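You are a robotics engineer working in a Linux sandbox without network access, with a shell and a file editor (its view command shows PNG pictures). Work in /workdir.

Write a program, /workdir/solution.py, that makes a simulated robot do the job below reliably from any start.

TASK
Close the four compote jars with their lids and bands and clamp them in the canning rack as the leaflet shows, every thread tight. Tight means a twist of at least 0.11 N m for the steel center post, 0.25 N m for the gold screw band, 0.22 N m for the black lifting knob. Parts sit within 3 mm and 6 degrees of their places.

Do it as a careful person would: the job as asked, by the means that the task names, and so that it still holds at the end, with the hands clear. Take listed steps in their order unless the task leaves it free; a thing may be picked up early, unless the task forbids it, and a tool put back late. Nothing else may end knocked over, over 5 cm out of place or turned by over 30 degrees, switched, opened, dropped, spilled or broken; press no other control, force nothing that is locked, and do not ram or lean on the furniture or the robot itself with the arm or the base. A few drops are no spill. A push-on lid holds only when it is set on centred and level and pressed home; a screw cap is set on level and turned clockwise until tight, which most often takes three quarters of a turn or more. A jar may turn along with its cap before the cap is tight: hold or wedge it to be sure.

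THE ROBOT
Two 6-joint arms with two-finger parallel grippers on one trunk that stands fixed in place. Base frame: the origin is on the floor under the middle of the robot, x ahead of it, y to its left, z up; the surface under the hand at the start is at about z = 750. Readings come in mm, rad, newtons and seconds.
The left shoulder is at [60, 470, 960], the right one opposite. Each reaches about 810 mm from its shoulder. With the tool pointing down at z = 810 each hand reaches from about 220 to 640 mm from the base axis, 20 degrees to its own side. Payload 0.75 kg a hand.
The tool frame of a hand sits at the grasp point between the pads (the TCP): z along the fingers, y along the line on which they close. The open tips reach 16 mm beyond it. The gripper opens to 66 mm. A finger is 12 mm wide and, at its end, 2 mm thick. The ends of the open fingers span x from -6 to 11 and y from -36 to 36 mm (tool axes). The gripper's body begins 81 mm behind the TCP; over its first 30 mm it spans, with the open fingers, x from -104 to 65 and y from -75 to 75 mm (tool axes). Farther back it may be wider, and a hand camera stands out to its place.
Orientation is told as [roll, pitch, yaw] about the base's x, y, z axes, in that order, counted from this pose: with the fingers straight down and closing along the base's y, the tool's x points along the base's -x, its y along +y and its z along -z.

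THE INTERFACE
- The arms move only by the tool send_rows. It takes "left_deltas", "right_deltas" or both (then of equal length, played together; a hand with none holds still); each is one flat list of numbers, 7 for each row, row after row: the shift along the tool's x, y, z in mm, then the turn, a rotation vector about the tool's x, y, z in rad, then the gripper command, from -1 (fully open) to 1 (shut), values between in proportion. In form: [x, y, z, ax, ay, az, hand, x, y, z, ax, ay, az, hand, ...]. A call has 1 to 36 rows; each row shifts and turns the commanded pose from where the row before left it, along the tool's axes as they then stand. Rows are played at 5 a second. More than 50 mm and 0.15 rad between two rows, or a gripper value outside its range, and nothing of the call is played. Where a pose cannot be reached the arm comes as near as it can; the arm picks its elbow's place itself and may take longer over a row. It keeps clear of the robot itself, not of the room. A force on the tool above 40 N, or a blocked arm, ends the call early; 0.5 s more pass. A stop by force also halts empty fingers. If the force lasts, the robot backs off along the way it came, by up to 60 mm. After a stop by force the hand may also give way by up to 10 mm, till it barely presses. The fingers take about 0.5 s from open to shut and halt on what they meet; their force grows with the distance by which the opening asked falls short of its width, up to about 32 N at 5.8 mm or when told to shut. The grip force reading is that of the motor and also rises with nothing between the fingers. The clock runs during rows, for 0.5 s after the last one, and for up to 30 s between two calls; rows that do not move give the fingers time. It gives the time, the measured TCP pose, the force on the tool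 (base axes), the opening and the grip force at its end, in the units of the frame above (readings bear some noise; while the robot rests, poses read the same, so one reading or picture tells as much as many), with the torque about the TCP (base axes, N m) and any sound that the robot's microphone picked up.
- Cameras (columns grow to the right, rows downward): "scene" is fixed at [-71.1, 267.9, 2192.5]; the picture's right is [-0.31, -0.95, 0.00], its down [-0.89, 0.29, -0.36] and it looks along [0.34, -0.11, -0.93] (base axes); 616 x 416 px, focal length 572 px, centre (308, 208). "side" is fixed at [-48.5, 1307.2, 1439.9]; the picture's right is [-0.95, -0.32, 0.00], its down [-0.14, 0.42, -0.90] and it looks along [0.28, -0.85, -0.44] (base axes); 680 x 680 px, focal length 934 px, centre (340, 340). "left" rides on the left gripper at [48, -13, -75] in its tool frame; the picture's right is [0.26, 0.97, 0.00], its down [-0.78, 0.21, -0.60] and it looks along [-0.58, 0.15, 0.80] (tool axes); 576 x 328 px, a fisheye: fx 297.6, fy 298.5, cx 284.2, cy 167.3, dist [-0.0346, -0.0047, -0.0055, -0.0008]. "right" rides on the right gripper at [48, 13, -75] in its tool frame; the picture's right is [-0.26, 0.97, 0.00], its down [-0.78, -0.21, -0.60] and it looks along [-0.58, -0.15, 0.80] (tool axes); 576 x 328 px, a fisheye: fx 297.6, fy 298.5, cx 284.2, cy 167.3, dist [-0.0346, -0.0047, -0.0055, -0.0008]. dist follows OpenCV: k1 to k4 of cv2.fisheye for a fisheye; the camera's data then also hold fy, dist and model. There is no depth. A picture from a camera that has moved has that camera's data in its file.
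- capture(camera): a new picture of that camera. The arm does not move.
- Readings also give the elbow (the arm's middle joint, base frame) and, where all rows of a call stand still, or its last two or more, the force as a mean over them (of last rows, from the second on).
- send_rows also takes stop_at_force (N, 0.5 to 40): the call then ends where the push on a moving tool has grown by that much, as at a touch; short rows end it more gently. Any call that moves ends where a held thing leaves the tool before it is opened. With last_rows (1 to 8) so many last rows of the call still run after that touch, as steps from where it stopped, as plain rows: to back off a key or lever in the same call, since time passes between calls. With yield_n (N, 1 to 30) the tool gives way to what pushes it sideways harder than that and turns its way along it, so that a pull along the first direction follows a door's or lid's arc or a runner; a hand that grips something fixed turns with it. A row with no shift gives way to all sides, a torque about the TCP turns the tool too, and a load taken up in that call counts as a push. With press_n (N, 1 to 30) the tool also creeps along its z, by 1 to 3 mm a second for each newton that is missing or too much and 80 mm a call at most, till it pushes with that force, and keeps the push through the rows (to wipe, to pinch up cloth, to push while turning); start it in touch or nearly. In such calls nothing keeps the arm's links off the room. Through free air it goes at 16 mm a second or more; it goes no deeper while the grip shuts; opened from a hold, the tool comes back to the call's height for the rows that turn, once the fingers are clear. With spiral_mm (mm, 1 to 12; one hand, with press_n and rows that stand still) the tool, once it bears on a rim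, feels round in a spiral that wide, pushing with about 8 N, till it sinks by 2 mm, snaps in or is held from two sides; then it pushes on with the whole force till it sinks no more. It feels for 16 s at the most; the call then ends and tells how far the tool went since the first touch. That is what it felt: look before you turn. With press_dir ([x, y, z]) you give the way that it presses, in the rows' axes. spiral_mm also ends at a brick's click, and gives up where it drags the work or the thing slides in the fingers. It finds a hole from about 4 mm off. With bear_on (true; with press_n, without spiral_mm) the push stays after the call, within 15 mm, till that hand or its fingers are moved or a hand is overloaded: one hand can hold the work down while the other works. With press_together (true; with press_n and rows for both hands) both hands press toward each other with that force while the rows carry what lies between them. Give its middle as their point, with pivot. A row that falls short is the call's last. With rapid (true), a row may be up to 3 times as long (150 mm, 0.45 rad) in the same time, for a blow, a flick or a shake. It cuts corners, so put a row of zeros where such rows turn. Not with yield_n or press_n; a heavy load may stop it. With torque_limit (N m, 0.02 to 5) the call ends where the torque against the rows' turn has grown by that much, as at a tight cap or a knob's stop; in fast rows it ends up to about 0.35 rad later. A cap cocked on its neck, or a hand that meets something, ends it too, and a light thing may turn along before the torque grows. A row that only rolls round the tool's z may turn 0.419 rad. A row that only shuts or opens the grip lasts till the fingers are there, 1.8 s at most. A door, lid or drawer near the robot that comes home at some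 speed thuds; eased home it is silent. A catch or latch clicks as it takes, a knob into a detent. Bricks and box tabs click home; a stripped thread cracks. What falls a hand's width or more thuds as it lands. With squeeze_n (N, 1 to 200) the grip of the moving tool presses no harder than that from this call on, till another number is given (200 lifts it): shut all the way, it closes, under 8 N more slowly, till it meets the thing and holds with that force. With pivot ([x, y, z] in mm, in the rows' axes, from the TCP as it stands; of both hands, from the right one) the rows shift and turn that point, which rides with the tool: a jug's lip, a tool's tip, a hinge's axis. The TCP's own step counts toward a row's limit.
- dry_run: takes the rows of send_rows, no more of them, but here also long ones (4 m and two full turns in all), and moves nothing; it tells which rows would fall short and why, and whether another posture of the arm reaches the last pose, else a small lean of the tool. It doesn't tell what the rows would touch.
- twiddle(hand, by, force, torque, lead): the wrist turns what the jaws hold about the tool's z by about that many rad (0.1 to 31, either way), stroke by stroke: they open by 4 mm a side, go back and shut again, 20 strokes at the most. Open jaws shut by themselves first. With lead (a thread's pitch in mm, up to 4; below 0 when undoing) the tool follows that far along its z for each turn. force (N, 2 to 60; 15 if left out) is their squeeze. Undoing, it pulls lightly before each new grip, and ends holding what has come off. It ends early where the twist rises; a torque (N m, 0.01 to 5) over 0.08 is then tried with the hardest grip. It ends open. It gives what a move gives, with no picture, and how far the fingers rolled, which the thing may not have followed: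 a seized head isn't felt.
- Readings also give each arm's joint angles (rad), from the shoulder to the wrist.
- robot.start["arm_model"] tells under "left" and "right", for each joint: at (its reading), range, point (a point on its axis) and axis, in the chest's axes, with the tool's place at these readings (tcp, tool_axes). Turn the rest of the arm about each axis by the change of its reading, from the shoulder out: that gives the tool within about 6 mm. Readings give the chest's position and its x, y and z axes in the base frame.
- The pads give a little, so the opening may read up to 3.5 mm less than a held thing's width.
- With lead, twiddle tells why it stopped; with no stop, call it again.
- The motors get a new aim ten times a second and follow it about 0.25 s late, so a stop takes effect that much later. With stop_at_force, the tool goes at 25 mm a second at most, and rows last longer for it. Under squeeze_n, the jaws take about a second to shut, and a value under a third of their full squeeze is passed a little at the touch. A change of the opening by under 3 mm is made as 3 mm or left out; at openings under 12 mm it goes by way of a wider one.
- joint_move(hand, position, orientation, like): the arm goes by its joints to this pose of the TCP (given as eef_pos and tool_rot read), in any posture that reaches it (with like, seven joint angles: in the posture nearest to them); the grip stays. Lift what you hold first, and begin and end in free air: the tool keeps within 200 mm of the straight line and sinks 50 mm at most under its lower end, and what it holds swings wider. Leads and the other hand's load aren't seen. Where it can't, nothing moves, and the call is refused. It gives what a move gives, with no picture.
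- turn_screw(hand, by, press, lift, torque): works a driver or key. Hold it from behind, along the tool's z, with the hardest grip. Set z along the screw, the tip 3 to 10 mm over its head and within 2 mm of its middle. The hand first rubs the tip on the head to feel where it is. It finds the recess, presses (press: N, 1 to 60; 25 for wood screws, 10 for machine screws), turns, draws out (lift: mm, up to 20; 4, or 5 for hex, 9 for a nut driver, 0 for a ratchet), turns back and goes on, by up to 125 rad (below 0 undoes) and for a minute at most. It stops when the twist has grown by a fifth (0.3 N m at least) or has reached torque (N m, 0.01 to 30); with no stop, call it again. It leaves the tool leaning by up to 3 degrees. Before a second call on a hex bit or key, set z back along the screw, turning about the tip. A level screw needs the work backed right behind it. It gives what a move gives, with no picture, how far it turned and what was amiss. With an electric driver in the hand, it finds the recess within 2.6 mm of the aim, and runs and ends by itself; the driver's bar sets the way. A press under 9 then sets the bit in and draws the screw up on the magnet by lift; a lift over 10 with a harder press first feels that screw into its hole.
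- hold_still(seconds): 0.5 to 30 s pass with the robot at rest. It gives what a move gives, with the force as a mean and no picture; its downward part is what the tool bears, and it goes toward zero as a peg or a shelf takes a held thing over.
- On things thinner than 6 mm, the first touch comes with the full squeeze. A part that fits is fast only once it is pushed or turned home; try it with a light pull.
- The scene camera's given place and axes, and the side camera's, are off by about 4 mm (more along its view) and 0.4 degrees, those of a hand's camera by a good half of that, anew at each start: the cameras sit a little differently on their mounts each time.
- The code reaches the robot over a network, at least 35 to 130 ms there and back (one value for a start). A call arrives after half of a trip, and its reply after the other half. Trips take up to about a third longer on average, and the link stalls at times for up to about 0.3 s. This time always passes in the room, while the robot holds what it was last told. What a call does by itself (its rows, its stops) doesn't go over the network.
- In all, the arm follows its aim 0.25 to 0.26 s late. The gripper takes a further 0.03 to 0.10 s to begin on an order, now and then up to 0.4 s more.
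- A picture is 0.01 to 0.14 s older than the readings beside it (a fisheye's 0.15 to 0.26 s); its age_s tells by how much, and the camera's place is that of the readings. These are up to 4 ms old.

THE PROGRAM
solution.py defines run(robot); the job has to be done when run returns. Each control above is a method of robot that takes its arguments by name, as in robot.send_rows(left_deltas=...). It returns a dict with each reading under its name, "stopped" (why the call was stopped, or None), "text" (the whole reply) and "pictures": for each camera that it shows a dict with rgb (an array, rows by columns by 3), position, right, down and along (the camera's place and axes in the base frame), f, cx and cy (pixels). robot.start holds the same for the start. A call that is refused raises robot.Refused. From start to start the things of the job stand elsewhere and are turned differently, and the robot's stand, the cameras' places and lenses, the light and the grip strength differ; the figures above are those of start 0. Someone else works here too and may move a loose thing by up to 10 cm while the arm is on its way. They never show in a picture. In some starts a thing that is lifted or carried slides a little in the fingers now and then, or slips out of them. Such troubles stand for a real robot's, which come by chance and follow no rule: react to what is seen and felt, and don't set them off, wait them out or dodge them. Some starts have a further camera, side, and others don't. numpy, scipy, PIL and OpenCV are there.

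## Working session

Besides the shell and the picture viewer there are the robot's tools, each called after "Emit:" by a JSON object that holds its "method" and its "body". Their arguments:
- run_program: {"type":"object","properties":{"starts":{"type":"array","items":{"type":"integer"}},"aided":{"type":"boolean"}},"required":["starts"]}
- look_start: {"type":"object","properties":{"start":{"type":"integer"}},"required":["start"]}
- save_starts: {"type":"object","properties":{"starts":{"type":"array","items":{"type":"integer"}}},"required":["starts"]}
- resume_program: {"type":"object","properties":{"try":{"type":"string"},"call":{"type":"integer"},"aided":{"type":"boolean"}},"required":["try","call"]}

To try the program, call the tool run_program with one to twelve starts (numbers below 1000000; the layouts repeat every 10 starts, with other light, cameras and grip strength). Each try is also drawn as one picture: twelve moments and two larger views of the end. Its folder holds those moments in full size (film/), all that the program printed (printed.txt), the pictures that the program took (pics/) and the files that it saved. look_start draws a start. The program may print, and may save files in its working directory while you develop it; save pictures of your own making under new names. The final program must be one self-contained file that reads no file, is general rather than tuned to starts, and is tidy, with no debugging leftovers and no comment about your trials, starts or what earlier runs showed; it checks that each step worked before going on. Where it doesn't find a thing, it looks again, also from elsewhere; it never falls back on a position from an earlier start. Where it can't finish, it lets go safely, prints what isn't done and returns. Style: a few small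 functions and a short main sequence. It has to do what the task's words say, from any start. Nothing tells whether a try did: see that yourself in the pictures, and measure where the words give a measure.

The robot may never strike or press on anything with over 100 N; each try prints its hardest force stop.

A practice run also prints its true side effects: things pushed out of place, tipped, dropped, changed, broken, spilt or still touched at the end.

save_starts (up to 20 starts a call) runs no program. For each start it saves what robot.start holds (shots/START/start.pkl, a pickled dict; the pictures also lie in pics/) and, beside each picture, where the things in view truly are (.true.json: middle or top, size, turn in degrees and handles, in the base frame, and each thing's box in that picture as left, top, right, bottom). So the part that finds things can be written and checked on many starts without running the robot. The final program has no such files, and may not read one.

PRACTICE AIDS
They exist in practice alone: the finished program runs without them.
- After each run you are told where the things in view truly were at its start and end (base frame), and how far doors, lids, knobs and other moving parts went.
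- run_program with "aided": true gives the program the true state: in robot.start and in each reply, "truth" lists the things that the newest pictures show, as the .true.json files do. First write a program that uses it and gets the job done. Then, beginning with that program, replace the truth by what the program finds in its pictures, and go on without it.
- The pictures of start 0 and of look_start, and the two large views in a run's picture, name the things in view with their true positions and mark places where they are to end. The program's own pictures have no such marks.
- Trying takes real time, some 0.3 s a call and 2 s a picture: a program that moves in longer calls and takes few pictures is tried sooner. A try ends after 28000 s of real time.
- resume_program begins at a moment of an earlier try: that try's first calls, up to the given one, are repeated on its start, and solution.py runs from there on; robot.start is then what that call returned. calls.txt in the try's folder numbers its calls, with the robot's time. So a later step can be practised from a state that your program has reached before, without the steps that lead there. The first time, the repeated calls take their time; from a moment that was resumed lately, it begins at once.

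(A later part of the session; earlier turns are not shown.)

```bash
cd /workdir; cat dev/motion.py
```

```text
import numpy as np, cv2
from scipy.spatial.transform import Rotation
from dbg import log, show

UPPER_ARM = np.array([59.5, 0.0, 300.0])
FOREARM, HAND, REACH = 300.0, 199.8, 597.0
JOINT_LOW = np.array([-2.9, -1.7, 0.42, -2.2, 0.25, -2.85])
JOINT_HIGH = np.array([2.9, 1.15, 2.95, 2.2, 2.12, 2.85])
STIFFNESS = 120e3  # of a joint, N mm/rad
LEAD = np.radians([[-0.2, -1.6, -0.8, -0.03, -0.1, -0.08], [0.2, 0.0, 0.3, 0.03, 0.1, 0.08]])  # of the aim, on falling and on rising angles
LEAD_RANGE = np.radians([0.6, 1.2, 1.3, 0.7, 0.9, 1.0])
DOWN = np.diag([-1.0, 1.0, -1.0])

def rot(v):
    return cv2.Rodrigues(np.asarray(v, float))[0]
def rotvec(R):
    return Rotation.from_matrix(R).as_rotvec()
def rot_y(a):
    return rot([0, a, 0])
def rot_z(a):
    return rot([0, 0, a])
def pose(p=(0, 0, 0), R=np.eye(3)):
    T = np.eye(4)
    T[:3, :3], T[:3, 3] = R, p
    return T
inv, norm = np.linalg.inv, np.linalg.norm
def wrap(a, period=2*np.pi):
    return (a + period/2) % period - period/2

def unit(v):
    return v/(norm(v, axis=-1, keepdims=True) + 1e-12)
def apply(T, P):
    return np.asarray(P) @ T[:3, :3].T + T[:3, 3]
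def nudge(d):
    return pose(d[:3], rot(d[3:]))
def offset(T):
    return np.r_[T[:3, 3], rotvec(T[:3, :3])]
def lift(T, height):
    return pose([0, 0, height]) @ T
def swing(a, b):
    """Rotation vector that takes direction a to direction b."""
    axis = np.cross(a, b)
    return unit(axis)*np.arctan2(norm(axis), np.dot(a, b))

class Arm:
    """One arm, steered joint by joint so that sag and friction can be made up for."""

    def __init__(self, robot, side):
        self.robot, self.side = robot, side
        chest = np.round(robot.start['chest position'])
        self.shoulder = chest + robot.start['arm_model'][side]['point'][1]
        self.error, self.lead = np.zeros(6), LEAD.copy()
        self.grip, self.aim = -1.0, None
        self.note(robot.start)

    def forearm(self, q):
        upper = rot_z(q[0]) @ rot_y(q[1])
        R = upper @ rot_y(q[2])
        return R, self.shoulder + upper @ UPPER_ARM + R[:, 2]*FOREARM

    def forward(self, q):
        R, wrist = self.forearm(q)
        R = R @ rot_z(q[3]) @ rot_y(q[4]) @ rot_z(q[5])
        return pose(wrist + R[:, 2]*HAND, R)

    def jacobian(self, q):
        back = inv(self.forward(q))
        return np.array([offset(back @ self.forward(q + d)) for d in np.eye(6)*1e-4]).T*1e4

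    def with_wrist(self, q, R):
        M = self.forearm(q)[0].T @ R
        return np.r_[q[:3], np.arctan2(M[1, 2], M[0, 2]), np.arccos(M[2, 2]), np.arctan2(M[2, 1], -M[2, 0])]

    def inverse(self, T):
        w = T[:3, 3] - T[:3, 2]*HAND - self.shoulder
        a, crook = norm(UPPER_ARM), np.arctan2(UPPER_ARM[0], UPPER_ARM[2])
        bend = np.arccos(np.clip((w @ w - a*a - FOREARM**2)/(2*a*FOREARM), -1, 1))
        tip = np.arctan2(norm(w[:2]), w[2]) - np.arctan2(FOREARM*np.sin(bend), a + FOREARM*np.cos(bend))
        return self.with_wrist([np.arctan2(w[1], w[0]), tip - crook, bend + crook], T[:3, :3])

    def allows(self, T):
        q = self.inverse(T)
        return bool(np.all(q > JOINT_LOW) and np.all(q < JOINT_HIGH))

    def within_reach(self, T):
        """The pose, leant outward as far as it takes to reach it."""
        d = T[:3, 3] - self.shoulder
        turn = swing(T[:3, 2], d)
        most = np.arccos(np.clip((d @ d + HAND**2 - REACH**2)/(2*HAND*norm(d)), -1, 1))
        return pose(T[:3, 3], rot(unit(turn)*max(norm(turn) - most, 0)) @ T[:3, :3])

    def upright(self, p, spin=0.0):
        """Fingers down at p; with no spin the camera is on the side of the shoulder."""
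        d = np.asarray(p) - self.shoulder
        return pose(p, rot_z(np.arctan2(d[1], d[0]) + spin) @ DOWN)

    def note(self, reply):
        get = lambda name: reply[f'{self.side}_{name}']
        self.reply = reply
        q = np.delete(get('joint angles'), 2)*([-1, 1, 1, -1, 1, -1] if self.side == 'left' else 1)
        told = pose(get('eef_pos'), Rotation.from_euler('xyz', get('tool_rot')).as_matrix() @ DOWN)
        weight = np.array([0.005]*3 + [0.6]*3)
        J = self.jacobian(q)*weight[:, None]
        self.read = q + np.linalg.solve(J.T @ J + np.eye(6), J.T @ (offset(inv(self.forward(q)) @ told)*weight))
        self.gap, self.force, self.moment = get('finger_gap'), np.array(get('force')), np.array(get('moment'))

    @property
    def q(self):
        return self.read + self.error

    @property
    def tool(self):
        return self.forward(self.q)

    @property
    def lever(self):
        return norm((self.tool[:3, 3] - self.shoulder)[:2])

    def play(self, aims, rest=1, **options):
        """Send joint aims as rows; False if the robot stopped on the way."""
        if self.aim is None:
            self.aim, T = self.read, self.forward(self.read)
            self.note(self.robot.joint_move(hand=self.side, position=T[:3, 3].tolist(), like=self.reply[self.side + '_joint angles'],
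                                            orientation=Rotation.from_matrix(T[:3, :3] @ DOWN).as_euler('xyz').tolist()))
        rows = []
        for aim in aims:
            D = offset(inv(self.forward(self.aim)) @ self.forward(aim))
            rolls_only = np.array_equal(aim[:5], self.aim[:5])
            n = int(1 + max(norm(D[:3])/42, 0 if rolls_only else norm(D[3:])/0.13, np.abs(aim - self.aim).max()/0.3))
            poses = [self.forward(q) for q in np.linspace(self.aim, aim, n + 1)]
            rows += [[*offset(inv(A) @ B), self.grip] for A, B in zip(poses, poses[1:])]
            self.aim = aim
        rows += [[0.0]*6 + [self.grip]]*rest
        for i in range(0, len(rows), 36):
            self.note(self.robot.send_rows(**{self.side + '_deltas': np.ravel(rows[i:i + 36]).tolist()}, **options))
            if self.reply['stopped'] or 'leant on' in self.reply['text']:
                self.aim = None
                return False
        return True

    def follow(self, path, free=True, **options):
        """Go through joint targets, each joint led by its friction; in free air that lead is learnt."""
        aim = self.read if self.aim is None else self.aim
        aims, last, way, joints = [], self.q, np.full(6, -1), np.arange(6)
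        for q in path:
            moves = np.abs(q - last) > 6e-4
            way, last = np.where(moves, q > last, way), np.where(moves, q, last)
            aim = np.where(moves, q - self.error + self.lead[way, joints], aim)
            aims.append(aim)
        return self.play(aims, **options) and (not free or self.learn(way))

    def learn(self, way):
        """Note how far the joints that went that way trail their aims; False if something holds the arm back."""
        joints = np.arange(6)
        usual = np.where(way < 0, LEAD.mean(0), LEAD[way, joints])
        behind = offset(inv(self.forward(self.read)) @ self.forward(self.aim - usual))
        if norm(behind[:3]) > 26 or norm(behind[3:]) > 0.075:
            log('    held back', behind)
            self.aim, self.lead = None, LEAD.copy()
            return False
        extra = self.aim - self.read - usual
        extra += (extra - extra.clip(-LEAD_RANGE, LEAD_RANGE))[2]*np.array([0, 0.5, -1, 0, 0.5, 0])  # near full stretch the elbow is ill-defined
        change = (usual + extra.clip(-LEAD_RANGE, LEAD_RANGE) - self.lead[way, joints])*(way >= 0)
        self.lead[way[:3], joints[:3]] += change[:3]
        self.lead[:, 3:] += 0.6*change[3:]
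        return True

    def line(self, A, B, step=30):
        """Poses from A to B, straight but for the swing about the shoulder."""
        def split(T):
            d = T[:3, 3] - self.shoulder
            azimuth = np.arctan2(d[1], d[0])
            R = rot_z(-azimuth) @ T[:3, :3] @ DOWN
            lean = swing([0, 0, 1], R[:, 2])
            return np.array([azimuth, norm(d[:2]), d[2], lean[0], lean[1], rotvec(rot(-lean) @ R)[2]])
        a, b = split(A), split(B)
        n = int(1 + max(norm(B[:3, 3] - A[:3, 3])/step, norm(b[3:] - a[3:])/0.11))
        return [self.within_reach(pose(self.shoulder + rot_z(c[0]) @ [c[1], 0, c[2]],
                                       rot_z(c[0]) @ rot([c[3], c[4], 0]) @ rot_z(c[5]) @ DOWN))
                for c in np.linspace(a, b, n + 1)[1:]]

    def go(self, *stops, step=30, **options):
        """Pass through the stops, pausing at each so that no corner is cut."""
        return self.trace([T for A, B in zip((self.tool, *stops), stops) for T in self.line(A, B, step) + [B]][:-1], **options)

    def trace(self, poses, **options):
        return self.follow([self.inverse(self.within_reach(T)).clip(JOINT_LOW, JOINT_HIGH) for T in poses], **options)

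    def solve(self, T, depth, slack):
        """Joint angles that put the point at depth along the tool where it is at T, the wrist making up for small errors of waist and elbow."""
        now, T = self.q, self.within_reach(T)
        q, point = self.inverse(T), apply(T, [0, 0, depth])
        if abs(q[2] - now[2])*FOREARM*np.sin(now[2]/2 - 0.1) < slack:
            q[1:3] += np.array([0.495, -1])*(q[2] - now[2])
        if abs(q[0] - now[0]) < 0.003:
            q[0] = now[0]
        for _ in range(3):
            q = self.with_wrist(q, rot(swing(T[:3, 2], point - self.forearm(q)[1])) @ T[:3, :3])
            q[1] += (apply(self.forward(q), [0, 0, depth]) - point)[2]/self.lever
        return q.clip(JOINT_LOW - 0.05, JOINT_HIGH + 0.05)

    def step(self, T, depth=12.0):
        """A short move that may meet resistance."""
        self.follow(np.linspace(self.q, self.solve(T, depth, 3.5), 3)[1:], free=False)

    def sink(self, height):
        """Lower the hand with the shoulder alone, which keeps it best in line."""
        self.follow([self.q + [0, k*height/self.lever, 0, 0, 0, 0] for k in (0.5, 1)], free=False)

    def settle(self, T, depth=12.0, within=0.7, short=(-1.3, 1.3)):
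        """Line the point at depth along the tool up with where it is at T, so far short of it that sinking would get it there."""
        T = self.within_reach(T)
        for _ in range(12):
            now, q = self.q, self.solve(T, depth, 2.2)
            ahead = inv(T) @ self.forward([now[0], q[1], *now[2:]])
            high_enough = short[0] < (q[1] - now[1])*self.lever < short[1]
            if high_enough and norm(apply(ahead, [0, 0, depth])[:2]) < within and norm(offset(ahead)[3:]) < 0.028:
                log('    settled', _)
                return True
            q[1] = now[1] if high_enough else q[1] - np.mean(short)/self.lever
            move = (q - now)*(np.abs(q - now) > [0, 0, 0, within/330, within/330, 0.014])
            run_up = -np.sign(move)*(np.abs(move) < 0.008)*[0, 0, 0, 0.008, 0.008, 0]  # the wrist sticks on shorter moves
            n = int(1 + norm(self.forward(q)[:3, 3] - self.tool[:3, 3])/6)
            path = [now + run_up]*2*bool(run_up.any()) + list(np.linspace(now + run_up, now + move, n + 1)[1:])
            if not self.follow(path) or norm(self.force) > 22:
                break
        log('    settled not')
        return False

    def press(self, newtons):
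        """Lean along the tool's z with at least that force."""
        aim = (self.read if self.aim is None else self.aim).copy()
        aim[1:3] = (self.read + self.lead[1] + self.jacobian(self.read)[2]*newtons/STIFFNESS)[1:3]
        self.play([aim])

    def relax(self):
        """Take the load off all joints, so that the arm stays put when the fingers open."""
        self.play([self.read + self.lead.mean(0)*[0, 1, 1, 0, 1, 0]], rest=0)

    def roll(self, angles, **options):
        aim = self.read if self.aim is None else self.aim
        self.play([aim + [0, 0, 0, 0, 0, a] for a in angles], rest=0, **options)
        log('    roll', self.read[5], -self.moment @ self.forward(self.read)[:3, 2], 'p', self.tool[:3, 3], self.reply['stopped'])
        return -self.moment @ self.forward(self.read)[:3, 2]

    def twist(self, end, torque):
        """Roll clockwise, to that joint angle at most; True once the held thing has come to a stop or has long resisted with over that torque."""
        felt, firm, hard = self.roll(np.arange(0.1, end - 0.1 - self.q[5], 0.1), torque_limit=0.13), 0, 0
        for _ in range(45):
            if self.q[5] > end - (0.03 if felt > 0.13 else 0.3):
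                break
            felt = self.roll([0.2 if felt < 0.1 and self.reply['stopped'] is None else 0.05])
            firm, hard = firm + (felt > torque + 0.04), (hard + 1)*(felt > torque + 0.17)
            if firm > 12 or hard > 1 or felt > torque + 0.3:
                return True
        return False

    def open(self, gap=66.0):
        self.grip = float(np.clip(1 - gap/33, -1, 1))
        self.play([], rest=2)

    def shut(self):
        self.grip = 1.0
        self.play([], rest=3)
```

```bash
cd /workdir; cat dev/hand.py
```

```text
from survey import *
from scipy.optimize import least_squares

class Trouble(Exception):
    """A step did not work out."""

def alone(kind):
    return [(kind.shape, np.eye(4))]

def level(T, z):
    """The pose, set level at height z."""
    return pose([*T[:2, 3], z], rot(swing(T[:3, 2], [0, 0, 1])) @ T[:3, :3])

def yaw(T):
    return np.arctan2(T[1, 0], T[0, 0])

def hand_points(gap):
    """Points on the fingers, on the underside of the gripper and its camera, and round the wrist."""
    up = np.array([0, 6, 12, 18, 24, 30, 37, 42, 47, 52, 60])
    front, back = np.interp(up, [0, 37, 52], [8.4, 17, 23]), np.interp(up, [0, 37, 52], [2, 16, 25])
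    finger = [np.c_[x, side*(gap/2 + y), 16.2 - up] for side in (1, -1) for x, y in (
        (-1.5 - 0.34*up, 0.1*up), (-1.5 - 0.25*up, 0.85*back), (1 - 0.1*up, back), (0.55*front, back), (front, back))]
    x, y = np.mgrid[-104:70:14, -75:76:15].reshape(2, -1)
    body = np.c_[x, y, np.where(x > 35, -66, -81)][(np.abs(x) < 40) | (np.abs(y) < 35)]
    a, z = np.mgrid[0:6.2:0.42, -240:-100:18].reshape(2, -1)
    return np.concatenate(finger + [body, np.c_[48*np.cos(a), 48*np.sin(a), z]])

def clearance(T, gap, things, floor):
    """How far the hand at T stays from the things, the robot's trunk, the board and the floor under the fingertips."""
    local = hand_points(gap)
    P = apply(T, local)
    apart = [t.apart(P) for t in things if norm(t.centre[:2] - T[:2, 3]) < 320]
    return min(apart + [np.maximum(P[:, 0] - 205, P[:, 0] + P[:, 2] - 1015).min(), 3*(P[:, 2] - np.where(local[:, 2] > -10, floor, BOARD)).min()])

def turns(kind, tilts):
    """Ways in which a part may be turned, for each of the tilts."""
    for tilt in tilts:
        ways = round(np.sin(tilt)*(24 if kind.height > 50 else 12))
        spins = np.arange(0, kind.period + 0.01, 0.2 if not ways or kind.name == 'plate' else 0.6)
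        for a in np.linspace(0, 2*np.pi, ways or 1, endpoint=False):
            yield from (rot_z(a) @ rot_y(tilt) @ rot_z(spin) for spin in spins)

def screens_of(things, thing):
    """Those of the things that are known well and stand near enough to hide some of the thing."""
    return [(t.kind.shape, t.T) for t in things if t.score == 1 and norm((t.centre - thing.centre)[:2]) < t.radius + thing.radius + 50]

def neck_shows(views, T):
    """How well the pictures bear out a jar's neck, which alone tells its two ends apart."""
    score = 0
    for view in views:
        for shape in JAR_NECK:
            S = inv(view.T) @ T
            P, D = edges([(shape, np.eye(4))], S)
            uv, normal = view.trace(apply(S, P), D @ S[:3, :3].T)
            keep = view.sees(uv) & ~hidden(KINDS['jar'].shape[:1], P, inv(S)[:3, 3])
            score += np.sum(view.match(uv, normal, 1.5)[1] - 0.17, where=keep)
    return score

def right_end_up(views, kind, T):
    """The pose, turned over if a jar's neck is at the other end or a collar, whose ends are alike, counts as upside down."""
    over = T @ pose([0, 0, 50.6 if kind.name == 'jar' else kind.height], rot_y(np.pi))
    if kind.name == 'jar':
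        return max(T, over, key=lambda W: neck_shows(views, W))
    return over if kind.name == 'collar' and T[2, 2] < 0 else T

def find(views, thing, things, reach):
    """Where the thing lies near where it is thought to be; None if the pictures leave a doubt. It takes two to tell a tilt."""
    kind, screens, par = thing.kind, screens_of(things, thing), 0.72*thing.kind.clear
    flat, free = [6, 6, 4, 0.012, 0.012, 0.2], [6, 6, 4, 0.25, 0.25, 0.2]
    ways = [([0], flat), ([0.2, 0.45, 0.7], [6, 6, 4, 0.2, 0.2, 0.2]), ([1, 1.3, 1.6, 1.9], free), ([2.2, 2.55, 2.85], free), ([np.pi], flat)]
    ways = ways[:{'plate': 2, 'post': 3, 'collar': 3}.get(kind.name, 5)] + [([np.pi/2], [3, 6, 6, 0.13, 0.02, 0.03])]*(kind.height > 50)
    best, most = None, 5 if len(views) < 3 else 3
    for tilts, sigma in ways if len(views) > 1 else ways[:1]:
        guesses = [resting(kind, R, place) for R in turns(kind, tilts) for place in thing.places]
        fit = search(views, alone(kind), guesses, sigma, reach, screens, par)
        merit, clear = (fit.count - par*fit.total)/len(views), fit.share > 0.92*kind.clear
        log('  find', kind.name, len(views), f'{fit.T[:3, 3].round()} t{np.degrees(np.arccos(fit.T[2, 2].clip(-1, 1))):.0f} {fit.share:.2f} {merit:.0f};')
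        if merit > most and (clear or len(views) > 1):
            best, most = Thing(kind, right_end_up(views, kind, fit.T)), merit if tilts[0] else 1.3*merit + 3
            show(views[-1], alone(kind), fit, kind.name, screens)
            if clear and not tilts[0]:
                break
    return best

class Hand(Arm):
    """An arm with its camera and what it holds."""

    def __init__(self, robot, side):
        super().__init__(robot, side)
        view = View(robot.start['pictures'][side])
        self.mount = camera_mount(view, inv(self.tool) @ view.T, self.gap)
        self.held, self.width, self.lost, self.view, self.parked, self.tried = None, 0, None, None, False, []

    def look(self):
        """Take a picture, once the arm has come to rest."""
        self.note(self.robot.hold_still(seconds=0.5))
        self.check_hold()
        view = View(self.robot.capture(camera=self.side)['pictures'][self.side])
        view.T = self.tool @ self.mount
        mask_fingers(view, self.mount, self.gap)
        self.view = view
        return view

    def headroom(self, T, things, wide=22):
        """How far the hand at T, with what it holds, would have to rise to pass over the board and the things."""
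        P = hand_points(self.gap if self.held else 66)
        P = apply(T, np.r_[P, apply(self.held.T, HULLS[self.held.kind.name])] if self.held else P)
        return 27 + max([BOARD - P[:, 2].min()] + [
            t.top - P[norm(P[:, :2] - t.centre[:2], axis=1) < t.radius + wide, 2].min(initial=np.inf) for t in things])

    def travel(self, T, things):
        """Go to T, passing over the things on the way; what is held is carried no higher than that takes."""
        self.parked, now, T, step = False, self.tool, self.within_reach(T), 18 if self.held else 30
        way = [now] + self.line(now, T, step)
        xy, z = np.array([S[:2, 3] for S in way]), np.array([S[2, 3] for S in way])
        need = z + [self.headroom(S, things, min(10 + 0.4*norm(p - xy[-1]), 22)) for S, p in zip(way, xy)]
        fixed = [0, -1] if self.held else slice(None)
        need[fixed] = np.maximum(need, z)[fixed]
        k = np.arange(len(way))
        way = [lift(S, rise) for S, rise in zip(way, (need - 1.3*step*np.abs(k - k[:, None])).max(1) - z)]
        up = self.line(now, way[0], 25) + way[:1] if way[0][2, 3] > now[2, 3] + 2 else []
        down = way[-1:] + self.line(way[-1], T, 25) if way[-1][2, 3] > T[2, 3] + 2 else []
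        moved = self.trace(up + way[1:] + down, rest=3)
        log('travel', self.side, T[:3, 3], 'top', max(S[2, 3] for S in way), 'err', self.tool[:3, 3] - T[:3, 3], self.reply['stopped'])
        self.check_hold()
        if not moved:
            raise Trouble('the arm was stopped on its way')

    def park(self, things):
        if not self.parked:
            self.travel(self.upright([140, 710*np.sign(self.shoulder[1]), 1020]), things)
            self.parked = True

    def check_hold(self):
        if self.held and (self.gap < 2.5 or 'left the tool' in self.reply['text']):
            self.held, self.lost = None, Thing(self.held.kind, self.tool @ self.held.T)
            raise Trouble(f'the {self.lost.kind.name} has slipped out')
        if self.held and abs(self.gap - self.width) > 3 + 0.15*self.width:
            self.width = self.gap
            raise Trouble(f'the {self.held.kind.name} is not held as it should be')

    def views(self, thing, things):
        """Pictures of a thing from above, from one side after another."""
        out = (thing.centre - self.shoulder)*[1, 1, 0]
        for spin, aside in ((0, 0), (1.6, 18), (-1.6, 18)):
            T = self.upright([*(thing.centre - unit(out)*max(norm(out) - 580, 0)*0.3)[:2], thing.top + 60], spin) @ pose([aside, 0, 0])
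            self.travel(lift(T, max(self.headroom(T, things), 0)), things + [thing])
            yield self.look()

    def grasps(self, thing, things, leans, inside):
        """Tool poses that can take the thing, best first; inside tells where the board is, whose edge may be in the way."""
        kind, tilted = thing.kind, np.sin(thing.tilt) > 0.12
        R = thing.T[:3, :3] if tilted else rot(swing(thing.T[:3, 2], [0, 0, np.sign(thing.T[2, 2])])) @ thing.T[:3, :3]
        step = kind.period if kind.period and not tilted and kind.name != 'rack' else np.pi/12
        spins = np.arange(0, 2*np.pi - 0.01, step) + (np.arctan2(R[2, 1], R[2, 0]) + np.pi/2 if tilted else 0)
        point, floor = apply(thing.T, [0, 0, kind.tips + (6 if tilted else 4)]), thing.points[:, 2].min()
        ways = [(a, a[2]) for a in np.c_[np.cos(spins), np.sin(spins)] @ R[:, :2].T if abs(a[2]) < 0.55]
        ranked = []
        for across, slope in ways + [(a, 0) for a, slope in ways if abs(slope) > 0.15]:
            frame = rot_z(np.arctan2(across[1], across[0]) - np.pi/2) @ rot([np.arcsin(slope), 0, 0])
            askew = abs(across[2] - slope)
            for lean in leans:
                pad = [3, 0, 10 if tilted else 12] if tilted or lean else [0.8, 0, 12]
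                T = pose(point - [0, 0, askew*kind.width/2], frame @ rot_y(lean) @ DOWN) @ pose(-np.array(pad))
                P = apply(T, hand_points(kind.opening))
                rise, edge = max(floor + 1.2 - P[:, 2].min(), 0), np.max(BOARD + 1.2 - P[:, 2], where=inside(P[:, :2]) > -1, initial=0)
                T = lift(T, max(rise, edge) if edge < 5.5 else rise)
                q, slant = self.inverse(T), norm(swing(-T[:3, 2], R[:, 2]))
                if self.allows(T) and q[2] > 0.56 and rise < 6 + 8*askew and (kind.name != 'plate' or slant < 0.55):
                    room = min(clearance(T @ pose([0, 0, -back]), kind.opening, things, floor) for back in (0, 25))
                    strain = 0.7*abs(q[5]) + 20*max(0.75 - q[2], 0) + 6*max(0.6 - q[4], 0)
                    risk = min(edge, 9) - min(room, 7) + 6*sum(norm(S[:3] - T[:3], axis=0) @ [20, 20, 20, 1] < 15 for S in self.tried)
                    ranked.append((strain + risk + 8*abs(lean) + 16*abs(across[2]) + 30*askew, room, T))
        return [T for _, room, T in sorted(ranked, key=lambda r: r[0]) if room > 0]

    def grasp(self, thing, T, things):
        """Close the fingers on the thing, with the tool at T."""
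        kind, grip = thing.kind, inv(thing.T) @ T
        self.tried.append(T)
        above = pose([0, 0, -max(thing.top - T[2, 3] + 30, 28)])
        self.grip = float(np.clip(1 - kind.opening/33, -1, 1))
        self.travel(T @ above, things + [thing])
        view = self.look()
        slack = [3, 0.04, 0.04] if thing.tilt > 0.12 else [1.5, 0.012, 0.012]
        fit = search([view], alone(kind), [thing.T], [4, 4, *slack, 0.1], 6, screens_of(things, thing))
        log('  again', fit.T[:3, 3] - thing.T[:3, 3], fit.share, fit.count)
        show(view, alone(kind), fit, 'pre')
        if fit.share < 0.55*kind.clear:
            raise Trouble(f'the {kind.name} has moved')
        W = fit.T if thing.tilt > 0.12 else level(fit.T, fit.T[2, 3])
        if not kind.period:
            W = pose(W[:3, 3], rot(swing(thing.T[:3, 2], W[:3, 2])) @ thing.T[:3, :3])
        T = W @ grip
        self.settle(T @ pose([0, 0, -max(thing.top - T[2, 3] + 22, 20)]), within=2, short=(-4, 4))
        self.go(T @ pose([0, 0, -5]), step=12)
        self.close_on(Thing(kind, W), T)

    def close_on(self, thing, T):
        kind = thing.kind
        if not self.settle(T, within=0.9) and norm(self.tool[:3, 3] - T[:3, 3]) > 8:
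            raise Trouble(f'something keeps the fingers from the {kind.name}')
        miss = self.tool[:3, 3] - T[:3, 3]
        self.shut()
        self.held, self.width = Thing(kind, inv(self.tool) @ thing.T), self.gap
        log('  gripped', miss, self.gap, self.held.T[:3, 3], self.force)
        self.held.T[1, 3] -= apply(self.held.T, [0, 0, kind.tips])[1]
        if not (0.85 if thing.tilt < 0.12 else 0.6)*kind.width - 3 < self.gap < kind.width + 10:
            self.held = None
            raise Trouble(f'the fingers missed the {kind.name}')

    def weigh_up(self, view):
        """Update where the held thing sits in the fingers, in which it may have slid or swung."""
        kind, pads = self.held.kind, self.tool @ pose([3, 0, 11])
        if kind.period == np.pi/3 and self.gap < 1.05*kind.width:  # a hexagon turns its flats to the pads
            self.held.T = self.held.T @ pose(R=rot_z(wrap(np.arctan2(self.held.T[1, 1], self.held.T[1, 0]), kind.period)))
        fit = search([view], alone(kind), [self.tool @ self.held.T], [1.5, 1.5, 1.5, 0.05, 0.05, 0.05])
        if fit.share < 0.8*kind.clear:
            guesses = [pads @ pose([0, 0, down], rot_y(a)) @ inv(pads) @ self.tool @ self.held.T for down in (0, 5, 10) for a in np.arange(-0.6, 0.7, 0.2)]
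            other = search([view], alone(kind), guesses, [3, 3, 3, 0.12, 0.12, 0.1], 7)
            log('  slid?', fit.share, other.share, offset(inv(self.tool @ self.held.T) @ other.T)*[1, 1, 1, 57, 57, 57])
            fit = other if other.share > fit.share + 0.12 else fit
        log('  held', offset(inv(self.tool @ self.held.T) @ fit.T)*[1, 1, 1, 57, 57, 57], fit.share, fit.count, 'at', (inv(self.tool) @ fit.T)[:3, 3], 'gap', self.gap)
        show(view, alone(kind), fit, 'held')
        if fit.share > 0.5*kind.clear:
            self.held.T = inv(self.tool) @ fit.T

    def release(self):
        """Open the fingers and draw back along them."""
        kind, self.held = self.held and self.held.kind, None
        self.relax()
        self.open(kind.opening if kind else min(self.gap + 14, 66))
        self.go(self.tool @ pose([0, 0, -max(kind.height - kind.tips + 14, 35) if kind else -50]), step=15)

    def set_down(self, W, things):
        """Put the held thing on the board, at about pose W; gives it as it lies there."""
        kind, place = self.held.kind, np.r_[Thing(self.held.kind, W).centre[:2], BOARD]
        self.travel(lift(W @ inv(self.held.T), 22), things)
        self.weigh_up(self.look())
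        R = (self.tool @ self.held.T)[:3, :3]
        W = resting(kind, rot(swing(R[:, 2], W[:3, 2])) @ R, place)
        T = W @ inv(self.held.T)
        T = lift(T, max(BOARD + 1 - apply(T, hand_points(self.gap))[:, 2].min(), 0))
        self.settle(T, self.held.centre[2], within=2.5, short=(3, 9))
        self.step(lift(T, -2.5), self.held.centre[2])
        log('  set down', self.tool[:3, 3] - T[:3, 3], self.force, 'axis', (self.tool @ self.held.T)[:3, 2])
        self.check_hold()
        self.release()
        return Thing(kind, W)
```

```bash
cd /workdir; cat dev/job.py | sed -n 1,330p
```

```text
from hand import *

RACK = KINDS['rack']
ATTEMPTS = 8
LEANS = np.radians(np.arange(-52.5, 53, 7.5))

# In the leaflet's order: height of each part's seat in the rack, how far above its seat the part
# meets the assembly, how far it is screwed down, and the twist that makes it tight.
Step = namedtuple('Step', 'seat entry thread twist')
STEPS = {'post': Step(20.2, 7, 3, 0.11), 'jar': Step(5, 13.5, 0, 0), 'lid': Step(61, 6, 0, 0), 'band': Step(56.7, 18, 5, 0.25),
         'plate': Step(80.2, 36.3, 0, 0), 'collar': Step(95.2, 21.3, 0, 0), 'knob': Step(107.7, 8.8, 8, 0.22)}

def top_grip(kind):
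    """The tool's pose on an upright part, in the part's frame."""
    return pose([0, 0, kind.tips + 16], rot_z(-np.pi/2) @ DOWN) @ pose([-0.5, 0, 0])

def sits(found, seat, thread=0):
    D = inv(seat) @ found
    return norm(D[:2, 3]) < 4 and -2.3 < D[2, 3] < 2.3 + thread and D[2, 2] > 0.997

def is_apple(view, jar):
    """Whether the compote is yellow rather than purple."""
    P = np.array([(*xy, z) for xy in around(12) + around(12, 0.8) + around(5) for z in (15, 25, 35, 45, 55)])
    uv = view.pixels(apply(inv(view.T) @ jar.T, P))
    yellow = np.average(colours(view.sample(view.rgb, uv))[:, 1], weights=view.sees(uv) + 1e-3)
    log('  yellow', yellow)
    return yellow > 0.15

class Job:
    def __init__(self, robot):
        self.robot = robot
        self.hands = [Hand(robot, side) for side in ('left', 'right')]
        self.rack, self.fitting, self.fitted, self.loose, self.phantoms, self.doubted = None, None, [], [], [], []
        self.shift, self.sightings, self.seat, self.lost = np.zeros(2), [], None, None

    def assembly(self):
        return [self.rack] + [Thing(t.kind, self.rack.T @ t.T) for t in self.fitted] if self.rack else []

    def around(self, but=None):
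        return self.assembly() + [t for t in self.loose if t is not but]

    def overview(self):
        """Move the arms aside and take the scene camera's picture."""
        for hand in self.hands:
            hand.park(self.around())
        return Plan(View(self.robot.capture(camera='scene')['pictures']['scene']), self.shift)

    def survey(self):
        """List the loose things that the scene camera shows."""
        plan = self.plan = self.overview()
        self.board, self.loose = plan.board + self.shift, []
        self.rack = self.rack or plan.find('rack', 1, [])[0]
        for name, kind in KINDS.items():
            if kind is not RACK:
                count = kind.count - sum(t.kind is kind for t in self.fitted)
                self.loose += plan.find(name, count, self.around() + [t for t in self.phantoms if t.kind is kind])
        log('survey', *[f'{t.kind.name}({t.centre[0]:.0f},{t.centre[1]:.0f}){t.score:.2f}' for t in self.loose])

    def study_rack(self, hand):
        """Look at the rack from several postures; gives what the joints read and where the rack appeared at each."""
        seen, rack = [], self.rack
        out = (rack.centre - hand.shoulder)*[1, 1, 0]
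        for back, z, spin in ((20, 900, 1.2), (70, 900, 0), (20, 930, -1.2), (-10, 900, -2.4)):
            hand.travel(hand.upright(hand.shoulder*[1, 1, 0] + unit(out)*(min(norm(out), 660) - back) + [0, 0, z], spin), self.around())
            view = hand.look()
            guesses = [rack.T @ pose(R=rot_z(a)) for a in (np.arange(-0.72, 0.8, 0.09) if not seen else [0])]
            fit = search([view], alone(RACK), guesses, [8, 8, 12, 0.08, 0.08, 0.1], 45)
            show(view, alone(RACK), fit, 'cal')
            if fit.share > 0.42:
                rack = Thing(RACK, fit.T @ pose(R=rot_z(-np.pi/2*np.round(yaw(inv(self.rack.T) @ fit.T)*2/np.pi))))
                seen.append((hand.side, hand.read, inv(hand.tool) @ rack.T, fit.spread))
        hand.park(self.around())
        if len(seen) < 2:
            raise Trouble('the rack was not found')
        return seen

    def calibrate(self, hands):
        """Find the errors of both arms' joint readings, and the rack's pose, that agree best with all looks at the rack."""
        self.sightings.append([look for hand in hands for look in self.study_rack(hand)])

        def misses(x):
            places, errors = x[12:].reshape(-1, 3), {hand.side: (hand, error) for hand, error in zip(self.hands, x[:12].reshape(2, 6))}
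            return np.concatenate([x[:12]/np.tile([0.015, 0.025, 0.025, 0.05, 0.05, 0.05], 2)] + [
                offset(inv(pose([*place[:2], BOARD], rot_z(place[2]))) @ errors[side][0].forward(q + errors[side][1]) @ S)
                / np.hypot(spread, [0.5]*3 + [0.003]*3) for place, looks in zip(places, self.sightings) for side, q, S, spread in looks])
        x = np.r_[np.zeros(12), np.tile([*self.rack.T[:2, 3], yaw(self.rack.T)], len(self.sightings))]
        x = least_squares(misses, x, loss='soft_l1', x_scale=[0.01]*12 + [3, 3, 0.01]*len(self.sightings)).x
        self.hands[0].error, self.hands[1].error = x[:6], x[6:12]
        self.rack = Thing(RACK, pose([*x[-3:-1], BOARD], rot_z(x[-1])))
        log('calibrated', np.degrees(x[:12]), x[12:], 'rms', np.sqrt(np.mean(misses(x)**2)), 'mount', *[hand.mount[:3, 3] for hand in hands])

    def inside(self, xy):
        """How far inside the board's edge that is."""
        return np.minimum(xy - self.board.min(0), self.board.max(0) - xy).min(-1)

    def spots(self, kind, things, keep_off=()):
        """Free places on the board for a thing of that kind, with the room about each."""
        low, high = self.board.min(0), self.board.max(0)
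        edge = kind.radius if kind is RACK else min(kind.radius, 40) + 14
        xy = np.mgrid[low[0] + edge:high[0] - edge:12, low[1] + edge:high[1] - edge:12].reshape(2, -1).T
        circles = [(t.centre[:2], t.kind.radius) for t in things] + [(self.pin, 5)] + list(keep_off)
        return xy, np.min([norm(xy - c, axis=1) - r for c, r in circles], 0) - kind.radius

    def plan_move(self, hand, thing, keep_off):
        """How this hand could bring the thing nearer to standing upright under the builder: a rank, the grasp and the thing's new pose."""
        kind, things = thing.kind, self.around(thing)
        xy, room = self.spots(kind, things, keep_off)
        far, own = norm(xy - self.builder.shoulder[:2], axis=1), norm(xy - hand.shoulder[:2], axis=1)
        cost = -np.minimum(room, 30) - 0.2*np.minimum(self.inside(xy), 90) + 0.02*norm(xy - thing.centre[:2], axis=1)
        cost += 0.3*np.maximum(own - 560, 0) + 0.3*np.maximum(far - 560, 0)
        fits = (room > 8) & (own > 250) & (own < 700)
        gains = not self.stands_free(thing) or len(keep_off) > 0 or far < norm((thing.centre - self.builder.shoulder)[:2]) - 30
        handy = fits & (own > 360) & (own < 500) & (room > 20)
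        stood = lambda T: level(thing.T, 0)[:3, :3]
        tipped = lambda angle: lambda T: rot(-T[:3, 1]*np.copysign(angle, T[2, 0])) @ thing.T[:3, :3]
        ways = [(stood, fits & (far < 568) & (far > 250)), (stood, fits & gains & (own < 600))]
        ways += [(tipped(angle), handy & (thing.tilt > angle + 0.1)) for angle in (1.8, 1.68, 1.55, 1.2)] + [(tipped(0), handy & (not self.stands_free(thing)))]
        grasps = hand.grasps(thing, things, LEANS, self.inside)
        for rank, (turned, allowed) in enumerate(ways):
            options = [(T, turned(T)) for T in grasps]
            options = [(T, R) for T, R in options if (R @ inv(thing.T[:3, :3]) @ T[:3, 2])[2] < -0.42 and R[2, 2] > thing.T[2, 2] - 0.02][:40]
            places = xy[allowed][np.argsort(cost[allowed])]
            for place in np.r_[places[:1], places[1::max(len(places)//14, 1)]]:
                for T, R in options:
                    W = self.put_pose(hand, thing, T, R, place, things)
                    if W is not None:
                        return rank, T, W
        return np.inf, None, None

    def move_aside(self, hand, thing, keep_off=()):
        """Move a thing that this hand has just seen, with the other hand if that does it better; gives the thing at its new place."""
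        rank, T, W = self.plan_move(hand, thing, keep_off)
        if rank > 0 and self.plan_move(self.other(hand), thing, keep_off)[0] < rank:
            hand, thing = self.examine(thing, self.other(hand))
            rank, T, W = self.plan_move(hand, thing, keep_off)
        if T is None:
            raise Trouble(f'there is no way to move the {thing.kind.name}')
        log('move aside', thing.kind.name, hand.side, rank, thing.centre, 'to', W[:3, 3], 'tilt', np.degrees(thing.tilt), 'new', np.degrees(np.arccos(W[2, 2].clip(-1, 1))), 'tool', T[:3, 2])
        hand.grasp(thing, T, self.around(thing))
        self.loose.remove(thing)
        self.loose.append(hand.set_down(W, self.around()))
        return self.loose[-1]

    def put_pose(self, hand, thing, T, R, place, things):
        """A pose for the thing at a place, turned so that the hand, holding it as at T, can put it there; or None."""
        grip, best = inv(thing.T) @ T, (np.inf, None)
        out = np.arctan2(*(place - hand.shoulder[:2])[::-1])
        yaws = out + np.array([-np.pi/2, np.pi/2]) - np.arctan2(R[1, 2], R[0, 2]) if abs(R[2, 2]) < 0.9 else np.arange(16)*np.pi/8
        for a in yaws:
            W = resting(thing.kind, rot_z(a) @ R, np.r_[place, BOARD])
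            q = hand.inverse(W @ grip)
            cost = abs(q[5] - hand.inverse(T)[5])*0.3 + abs(q[3]) + 8*max(0.75 - q[2], 0) + 4*max(0.6 - q[4], 0)
            if cost < best[0] and q[2] > 0.56 and hand.allows(W @ grip) and clearance(W @ grip, thing.kind.opening, things, BOARD - 2) > 2:
                best = cost, W
        return best[1]

    def other(self, hand):
        return self.hands[hand is self.hands[0]]

    def examine(self, thing, hand=None, twins=None):
        """The hand that is to deal with a loose thing, and the thing as that hand sees it, apart from the rack and from its twins."""
        far = lambda hand: norm((thing.centre - hand.shoulder)[:2])
        hand = hand or (self.builder if far(self.builder) < 600 else min(self.hands, key=far))
        self.other(hand).park(self.around())
        hand.grip, views = -1.0, []
        for view in hand.views(thing, self.around(thing)):
            if norm((thing.centre - self.rack.centre)[:2]) < RACK.radius + thing.kind.radius + 40*bool(twins):
                self.track(hand)
                view.ignore(self.group(), self.rack.T)
            for twin in twins or []:
                view.cover(twin.points)
            views.append(view)
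            found = find(views, thing, self.assembly(), 30 if twins is None else 45)
            sure = found and (len(views) > 1 or twins is None and self.inside(found.centre[:2]) > found.radius)
            if sure and all(norm(found.centre - twin.centre) > 13 for twin in twins or []):
                self.loose = [t for t in self.loose if t is not thing and t.apart([found.centre]) > 0] + [found]
                return hand, found
        self.phantoms.append(thing)
        raise Trouble(f'the {thing.kind.name} is not where it was seen')

    def stands_free(self, thing):
        return thing.tilt < 0.12 and thing.T[2, 3] < BOARD + 4 and self.rack.apart([thing.T[:3, 3]]) > thing.kind.radius - 3

    def floors(self, xy):
        """Heights at which a thing may have come to rest there."""
        tops = [t.T[2, 3] + t.kind.bulk[0][1] for t in self.assembly()]
        near = norm(xy - self.rack.centre[:2]) < RACK.radius + 50
        return np.arange(BOARD, max(tops) + 8, 11) if near else [TABLE, BOARD, BOARD + 11]

    def seek(self, lost):
        """Look for a lost thing where the scene has changed and where it was last seen; gives the hand that sees it, and the thing."""
        self.loose = [t for t in self.loose if t.kind is not lost.kind or norm(t.centre - lost.centre) > 10]
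        plan, twins = self.overview(), [t for t in self.around() if t.kind is lost.kind and t.score > 0.1]
        guesses = plan.changes(self.plan, lost, self.floors) + plan.find(lost.kind.name, 1, self.around())
        places = [np.r_[lost.centre[:2], z] for z in self.floors(lost.centre[:2])]
        guesses.insert(1, Thing(lost.kind, pose(places[len(places)//2]), 0, places))
        log('lost', lost.kind.name, lost.centre, *[f'{g.centre.round()}{g.score:.2f}' for g in guesses])
        for guess in guesses:
            try:
                return self.examine(guess, twins=twins)
            except Trouble as trouble:
                print(trouble)
        raise Trouble(f'the {lost.kind.name} is nowhere to be seen')

    def retrieve(self):
        """Find the part that has gone astray, and stand it on the board unless it has come down on a seat of its own."""
        hand, self.lost = self.seek(self.lost)
        found = inv(self.rack.T) @ self.lost.T
        for seat in self.seats(self.lost, hand.view) if self.lost.kind is self.fitting else []:
            if sits(found, seat, STEPS[self.fitting.name].thread):
                self.loose.remove(self.lost)
                self.lost, self.seat = None, pose(seat[:3, 3], rot_z(yaw(found)))
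                return
        for _ in range(5):
            if self.stands_free(self.lost) and self.lost.T[2, 3] > BOARD - 5:
                self.lost, self.phantoms = None, []
                return
            self.lost = self.move_aside(hand, self.lost)
            hand, self.lost = self.examine(self.lost)
        raise Trouble(f'the {self.lost.kind.name} does not stand up')

    def fetch(self, kind):
        """Have the builder take a thing of that kind from straight above; gives the seat that it is meant for."""
        self.survey()
        thing = min((t for t in self.loose if t.kind is kind), key=lambda t: norm(t.centre - self.builder.shoulder) - 3000*min(t.score, 0.15))
        for _ in range(6):
            hand, thing = self.examine(thing)
            grasps = hand.grasps(thing, self.around(thing), [0], self.inside) if hand is self.builder and thing.tilt < 0.12 else []
            if grasps:
                seats = self.seats(thing, hand.view)
                if not seats:
                    raise Trouble(f'there is no place left for this {kind.name}')
                hand.grasp(thing, grasps[0], self.around(thing))
                self.loose.remove(thing)
                return seats[0]
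            thing = self.move_aside(hand, thing)
        raise Trouble(f'the {kind.name} could not be brought within reach')

    def seats(self, thing, view):
        """The free places for the thing, in the rack's frame: blueberry jars front and back, apple jars left and right."""
        kind, z = thing.kind, STEPS[thing.kind.name].seat
        seats = [pose([0, 0, z])] if kind.count == 1 else [pose([*xy, z], rot_z(k*np.pi/2)) for k, xy in enumerate(around(POCKET))]
        if kind.name == 'jar':
            seats = seats[int(is_apple(view, thing))::2]
        stacks = [(seat, self.stack(seat)) for seat in seats]
        return [pose([*stack[-1].T[:2, 3], z]) if stack else seat for seat, stack in stacks if not any(t.kind is kind for t in stack)]

    def stack(self, seat):
        """The fitted parts that share the seat's axis."""
        return [t for t in self.fitted if norm(t.T[:2, 3] - seat[:2, 3]) < 20]

    def group(self):
        return alone(RACK) + [(t.kind.shape, t.T) for t in self.fitted]

    def track(self, hand, part=None):
        """Update the rack's pose from the hand's last picture, in which the held thing or another part may hide it."""
        view, group, was, sigma = hand.view, self.group(), level(self.rack.T, BOARD), [2, 2, 0.7, 0.004, 0.004, 0.03]
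        screens = [(hand.held.kind.shape, hand.tool @ hand.held.T)] if hand.held else [(part.kind.shape, part.T)] if part else []
        fit = search([view], group, [was], sigma, 0, screens)
        if fit.share < 0.55:
            guesses = [was @ pose(R=rot_z(a)) for a in np.arange(-0.3, 0.31, 0.06)]
            other = search([view], group, guesses, sigma, 25, screens)
            fit = other if other.count > 1.15*fit.count + 5 else fit
        log('  rack', offset(inv(self.rack.T) @ fit.T)*[1, 1, 1, 57, 57, 57], fit.share, fit.count, 'at', fit.T[:3, 3], np.degrees(rotvec(fit.T[:3, :3])))
        show(view, group, fit, 'rack', screens)
        if fit.share > 0.4 and fit.count > 30:
            self.rack.T = fit.T

    def prepare(self):
        """Find the things, calibrate both arms and choose the one that is to build."""
        self.rack = None
        self.survey()
        self.builder, rough = min(self.hands, key=lambda hand: norm(self.rack.centre - hand.shoulder)), self.rack
        self.calibrate(self.hands)
        self.shift = self.rack.centre[:2] - rough.centre[:2]
        self.survey()
        self.pin = next(t for t in self.loose if t.kind.name == 'post').centre[:2]

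    def stretch(self, xy):
        """How far the builder must reach for the farthest pocket, with the rack at xy."""
        pockets = np.array(around(POCKET)) @ self.rack.T[:2, :2].T
        return np.max([norm(xy + p - self.builder.shoulder[:2], axis=-1) for p in pockets], 0)

    def bring_rack(self):
        """Clear a lane and slide the rack along it, by its stud, till every pocket can be reached from straight above."""
        hand = self.builder
        while self.stretch(self.rack.centre[:2]) > 582:
            self.survey()
            here, xy = self.rack.centre[:2], self.spots(RACK, [])[0]
            xy = xy[self.stretch(xy) < 570]
            lanes = np.linspace(here, xy, 14)
            gaps = lambda centre, radius: norm(lanes - centre, axis=2) - RACK.radius - radius
            in_way = np.array([g.min(0) < np.minimum(g[0] - 2, 10) for g in (gaps(t.centre[:2], t.kind.radius) for t in self.loose)])
            best = np.argmin(in_way.sum(0) + 0.01*norm(xy - here, axis=1) + 99*(gaps(self.pin, 10.5).min(0) < 14))
            log('lane', here, xy[best], [t.kind.name for t, b in zip(self.loose, in_way[:, best]) if b])
            if in_way[:, best].any():
                self.move_aside(*self.examine(self.loose[in_way[:, best].argmax()]), [(c, RACK.radius + 8) for c in lanes[:, best]])
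                continue
            hand.grasp(self.rack, hand.grasps(self.rack, self.loose, LEANS, self.inside)[0], self.loose)
            T, shift = hand.tool, np.r_[xy[best] - here, 0]
            hand.go(*[pose(shift*k) @ T for k in (0.35, 0.7, 1 + 8/norm(shift))], step=10, free=False)
            log('dragged', hand.tool[:3, 3] - T[:3, 3], shift, hand.force, hand.gap, hand.reply['stopped'])
            hand.check_hold()
            self.rack = Thing(RACK, level(hand.tool @ hand.held.T, BOARD))
            hand.release()
            self.calibrate([hand])

    def room(self, T, kind, seat):
        """How far the builder's open hand at T stays from all that is not under the seat."""
        axis = (self.rack.T @ seat)[:2, 3]
        return clearance(T, kind.opening, [t for t in self.around() if norm(t.centre[:2] - axis) > 15], BOARD)

    def stroke(self, kind, seat):
        """The widest span of roll angles over which the hand is clear while it holds a part on its seat."""
        hand, angles = self.builder, np.arange(-2.65, 2.76, 0.05)
        q = hand.inverse(hand.within_reach(self.rack.T @ seat @ top_grip(kind)))
        room = np.array([self.room(hand.forward([*q[:5], a]), kind, seat) for a in angles])
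        blocked = np.flatnonzero(np.r_[True, room < 3, True])
        k = np.diff(blocked).argmax()
        return angles[blocked[k] + np.minimum(room[blocked[k]:][:8], 6.5).argmax()], angles[blocked[k + 1] - 2]

    def turned(self, kind, seat, grip):
        """The seat, turned as suits the part and leaves room for a hand with that grip; for a thread, to the start of a stroke."""
        hand, start = self.builder, STEPS[kind.name].twist and self.stroke(kind, seat)[0]

        def cost(S):
            T = hand.within_reach(self.rack.T @ S @ grip)
            if STEPS[kind.name].twist:
                return abs(hand.inverse(T)[5] - start - step/2)
            return 99*(not hand.allows(T)) - min(self.room(T, kind, seat), 7) + 0.3*norm(rotvec(T[:3, :3] @ DOWN))
```

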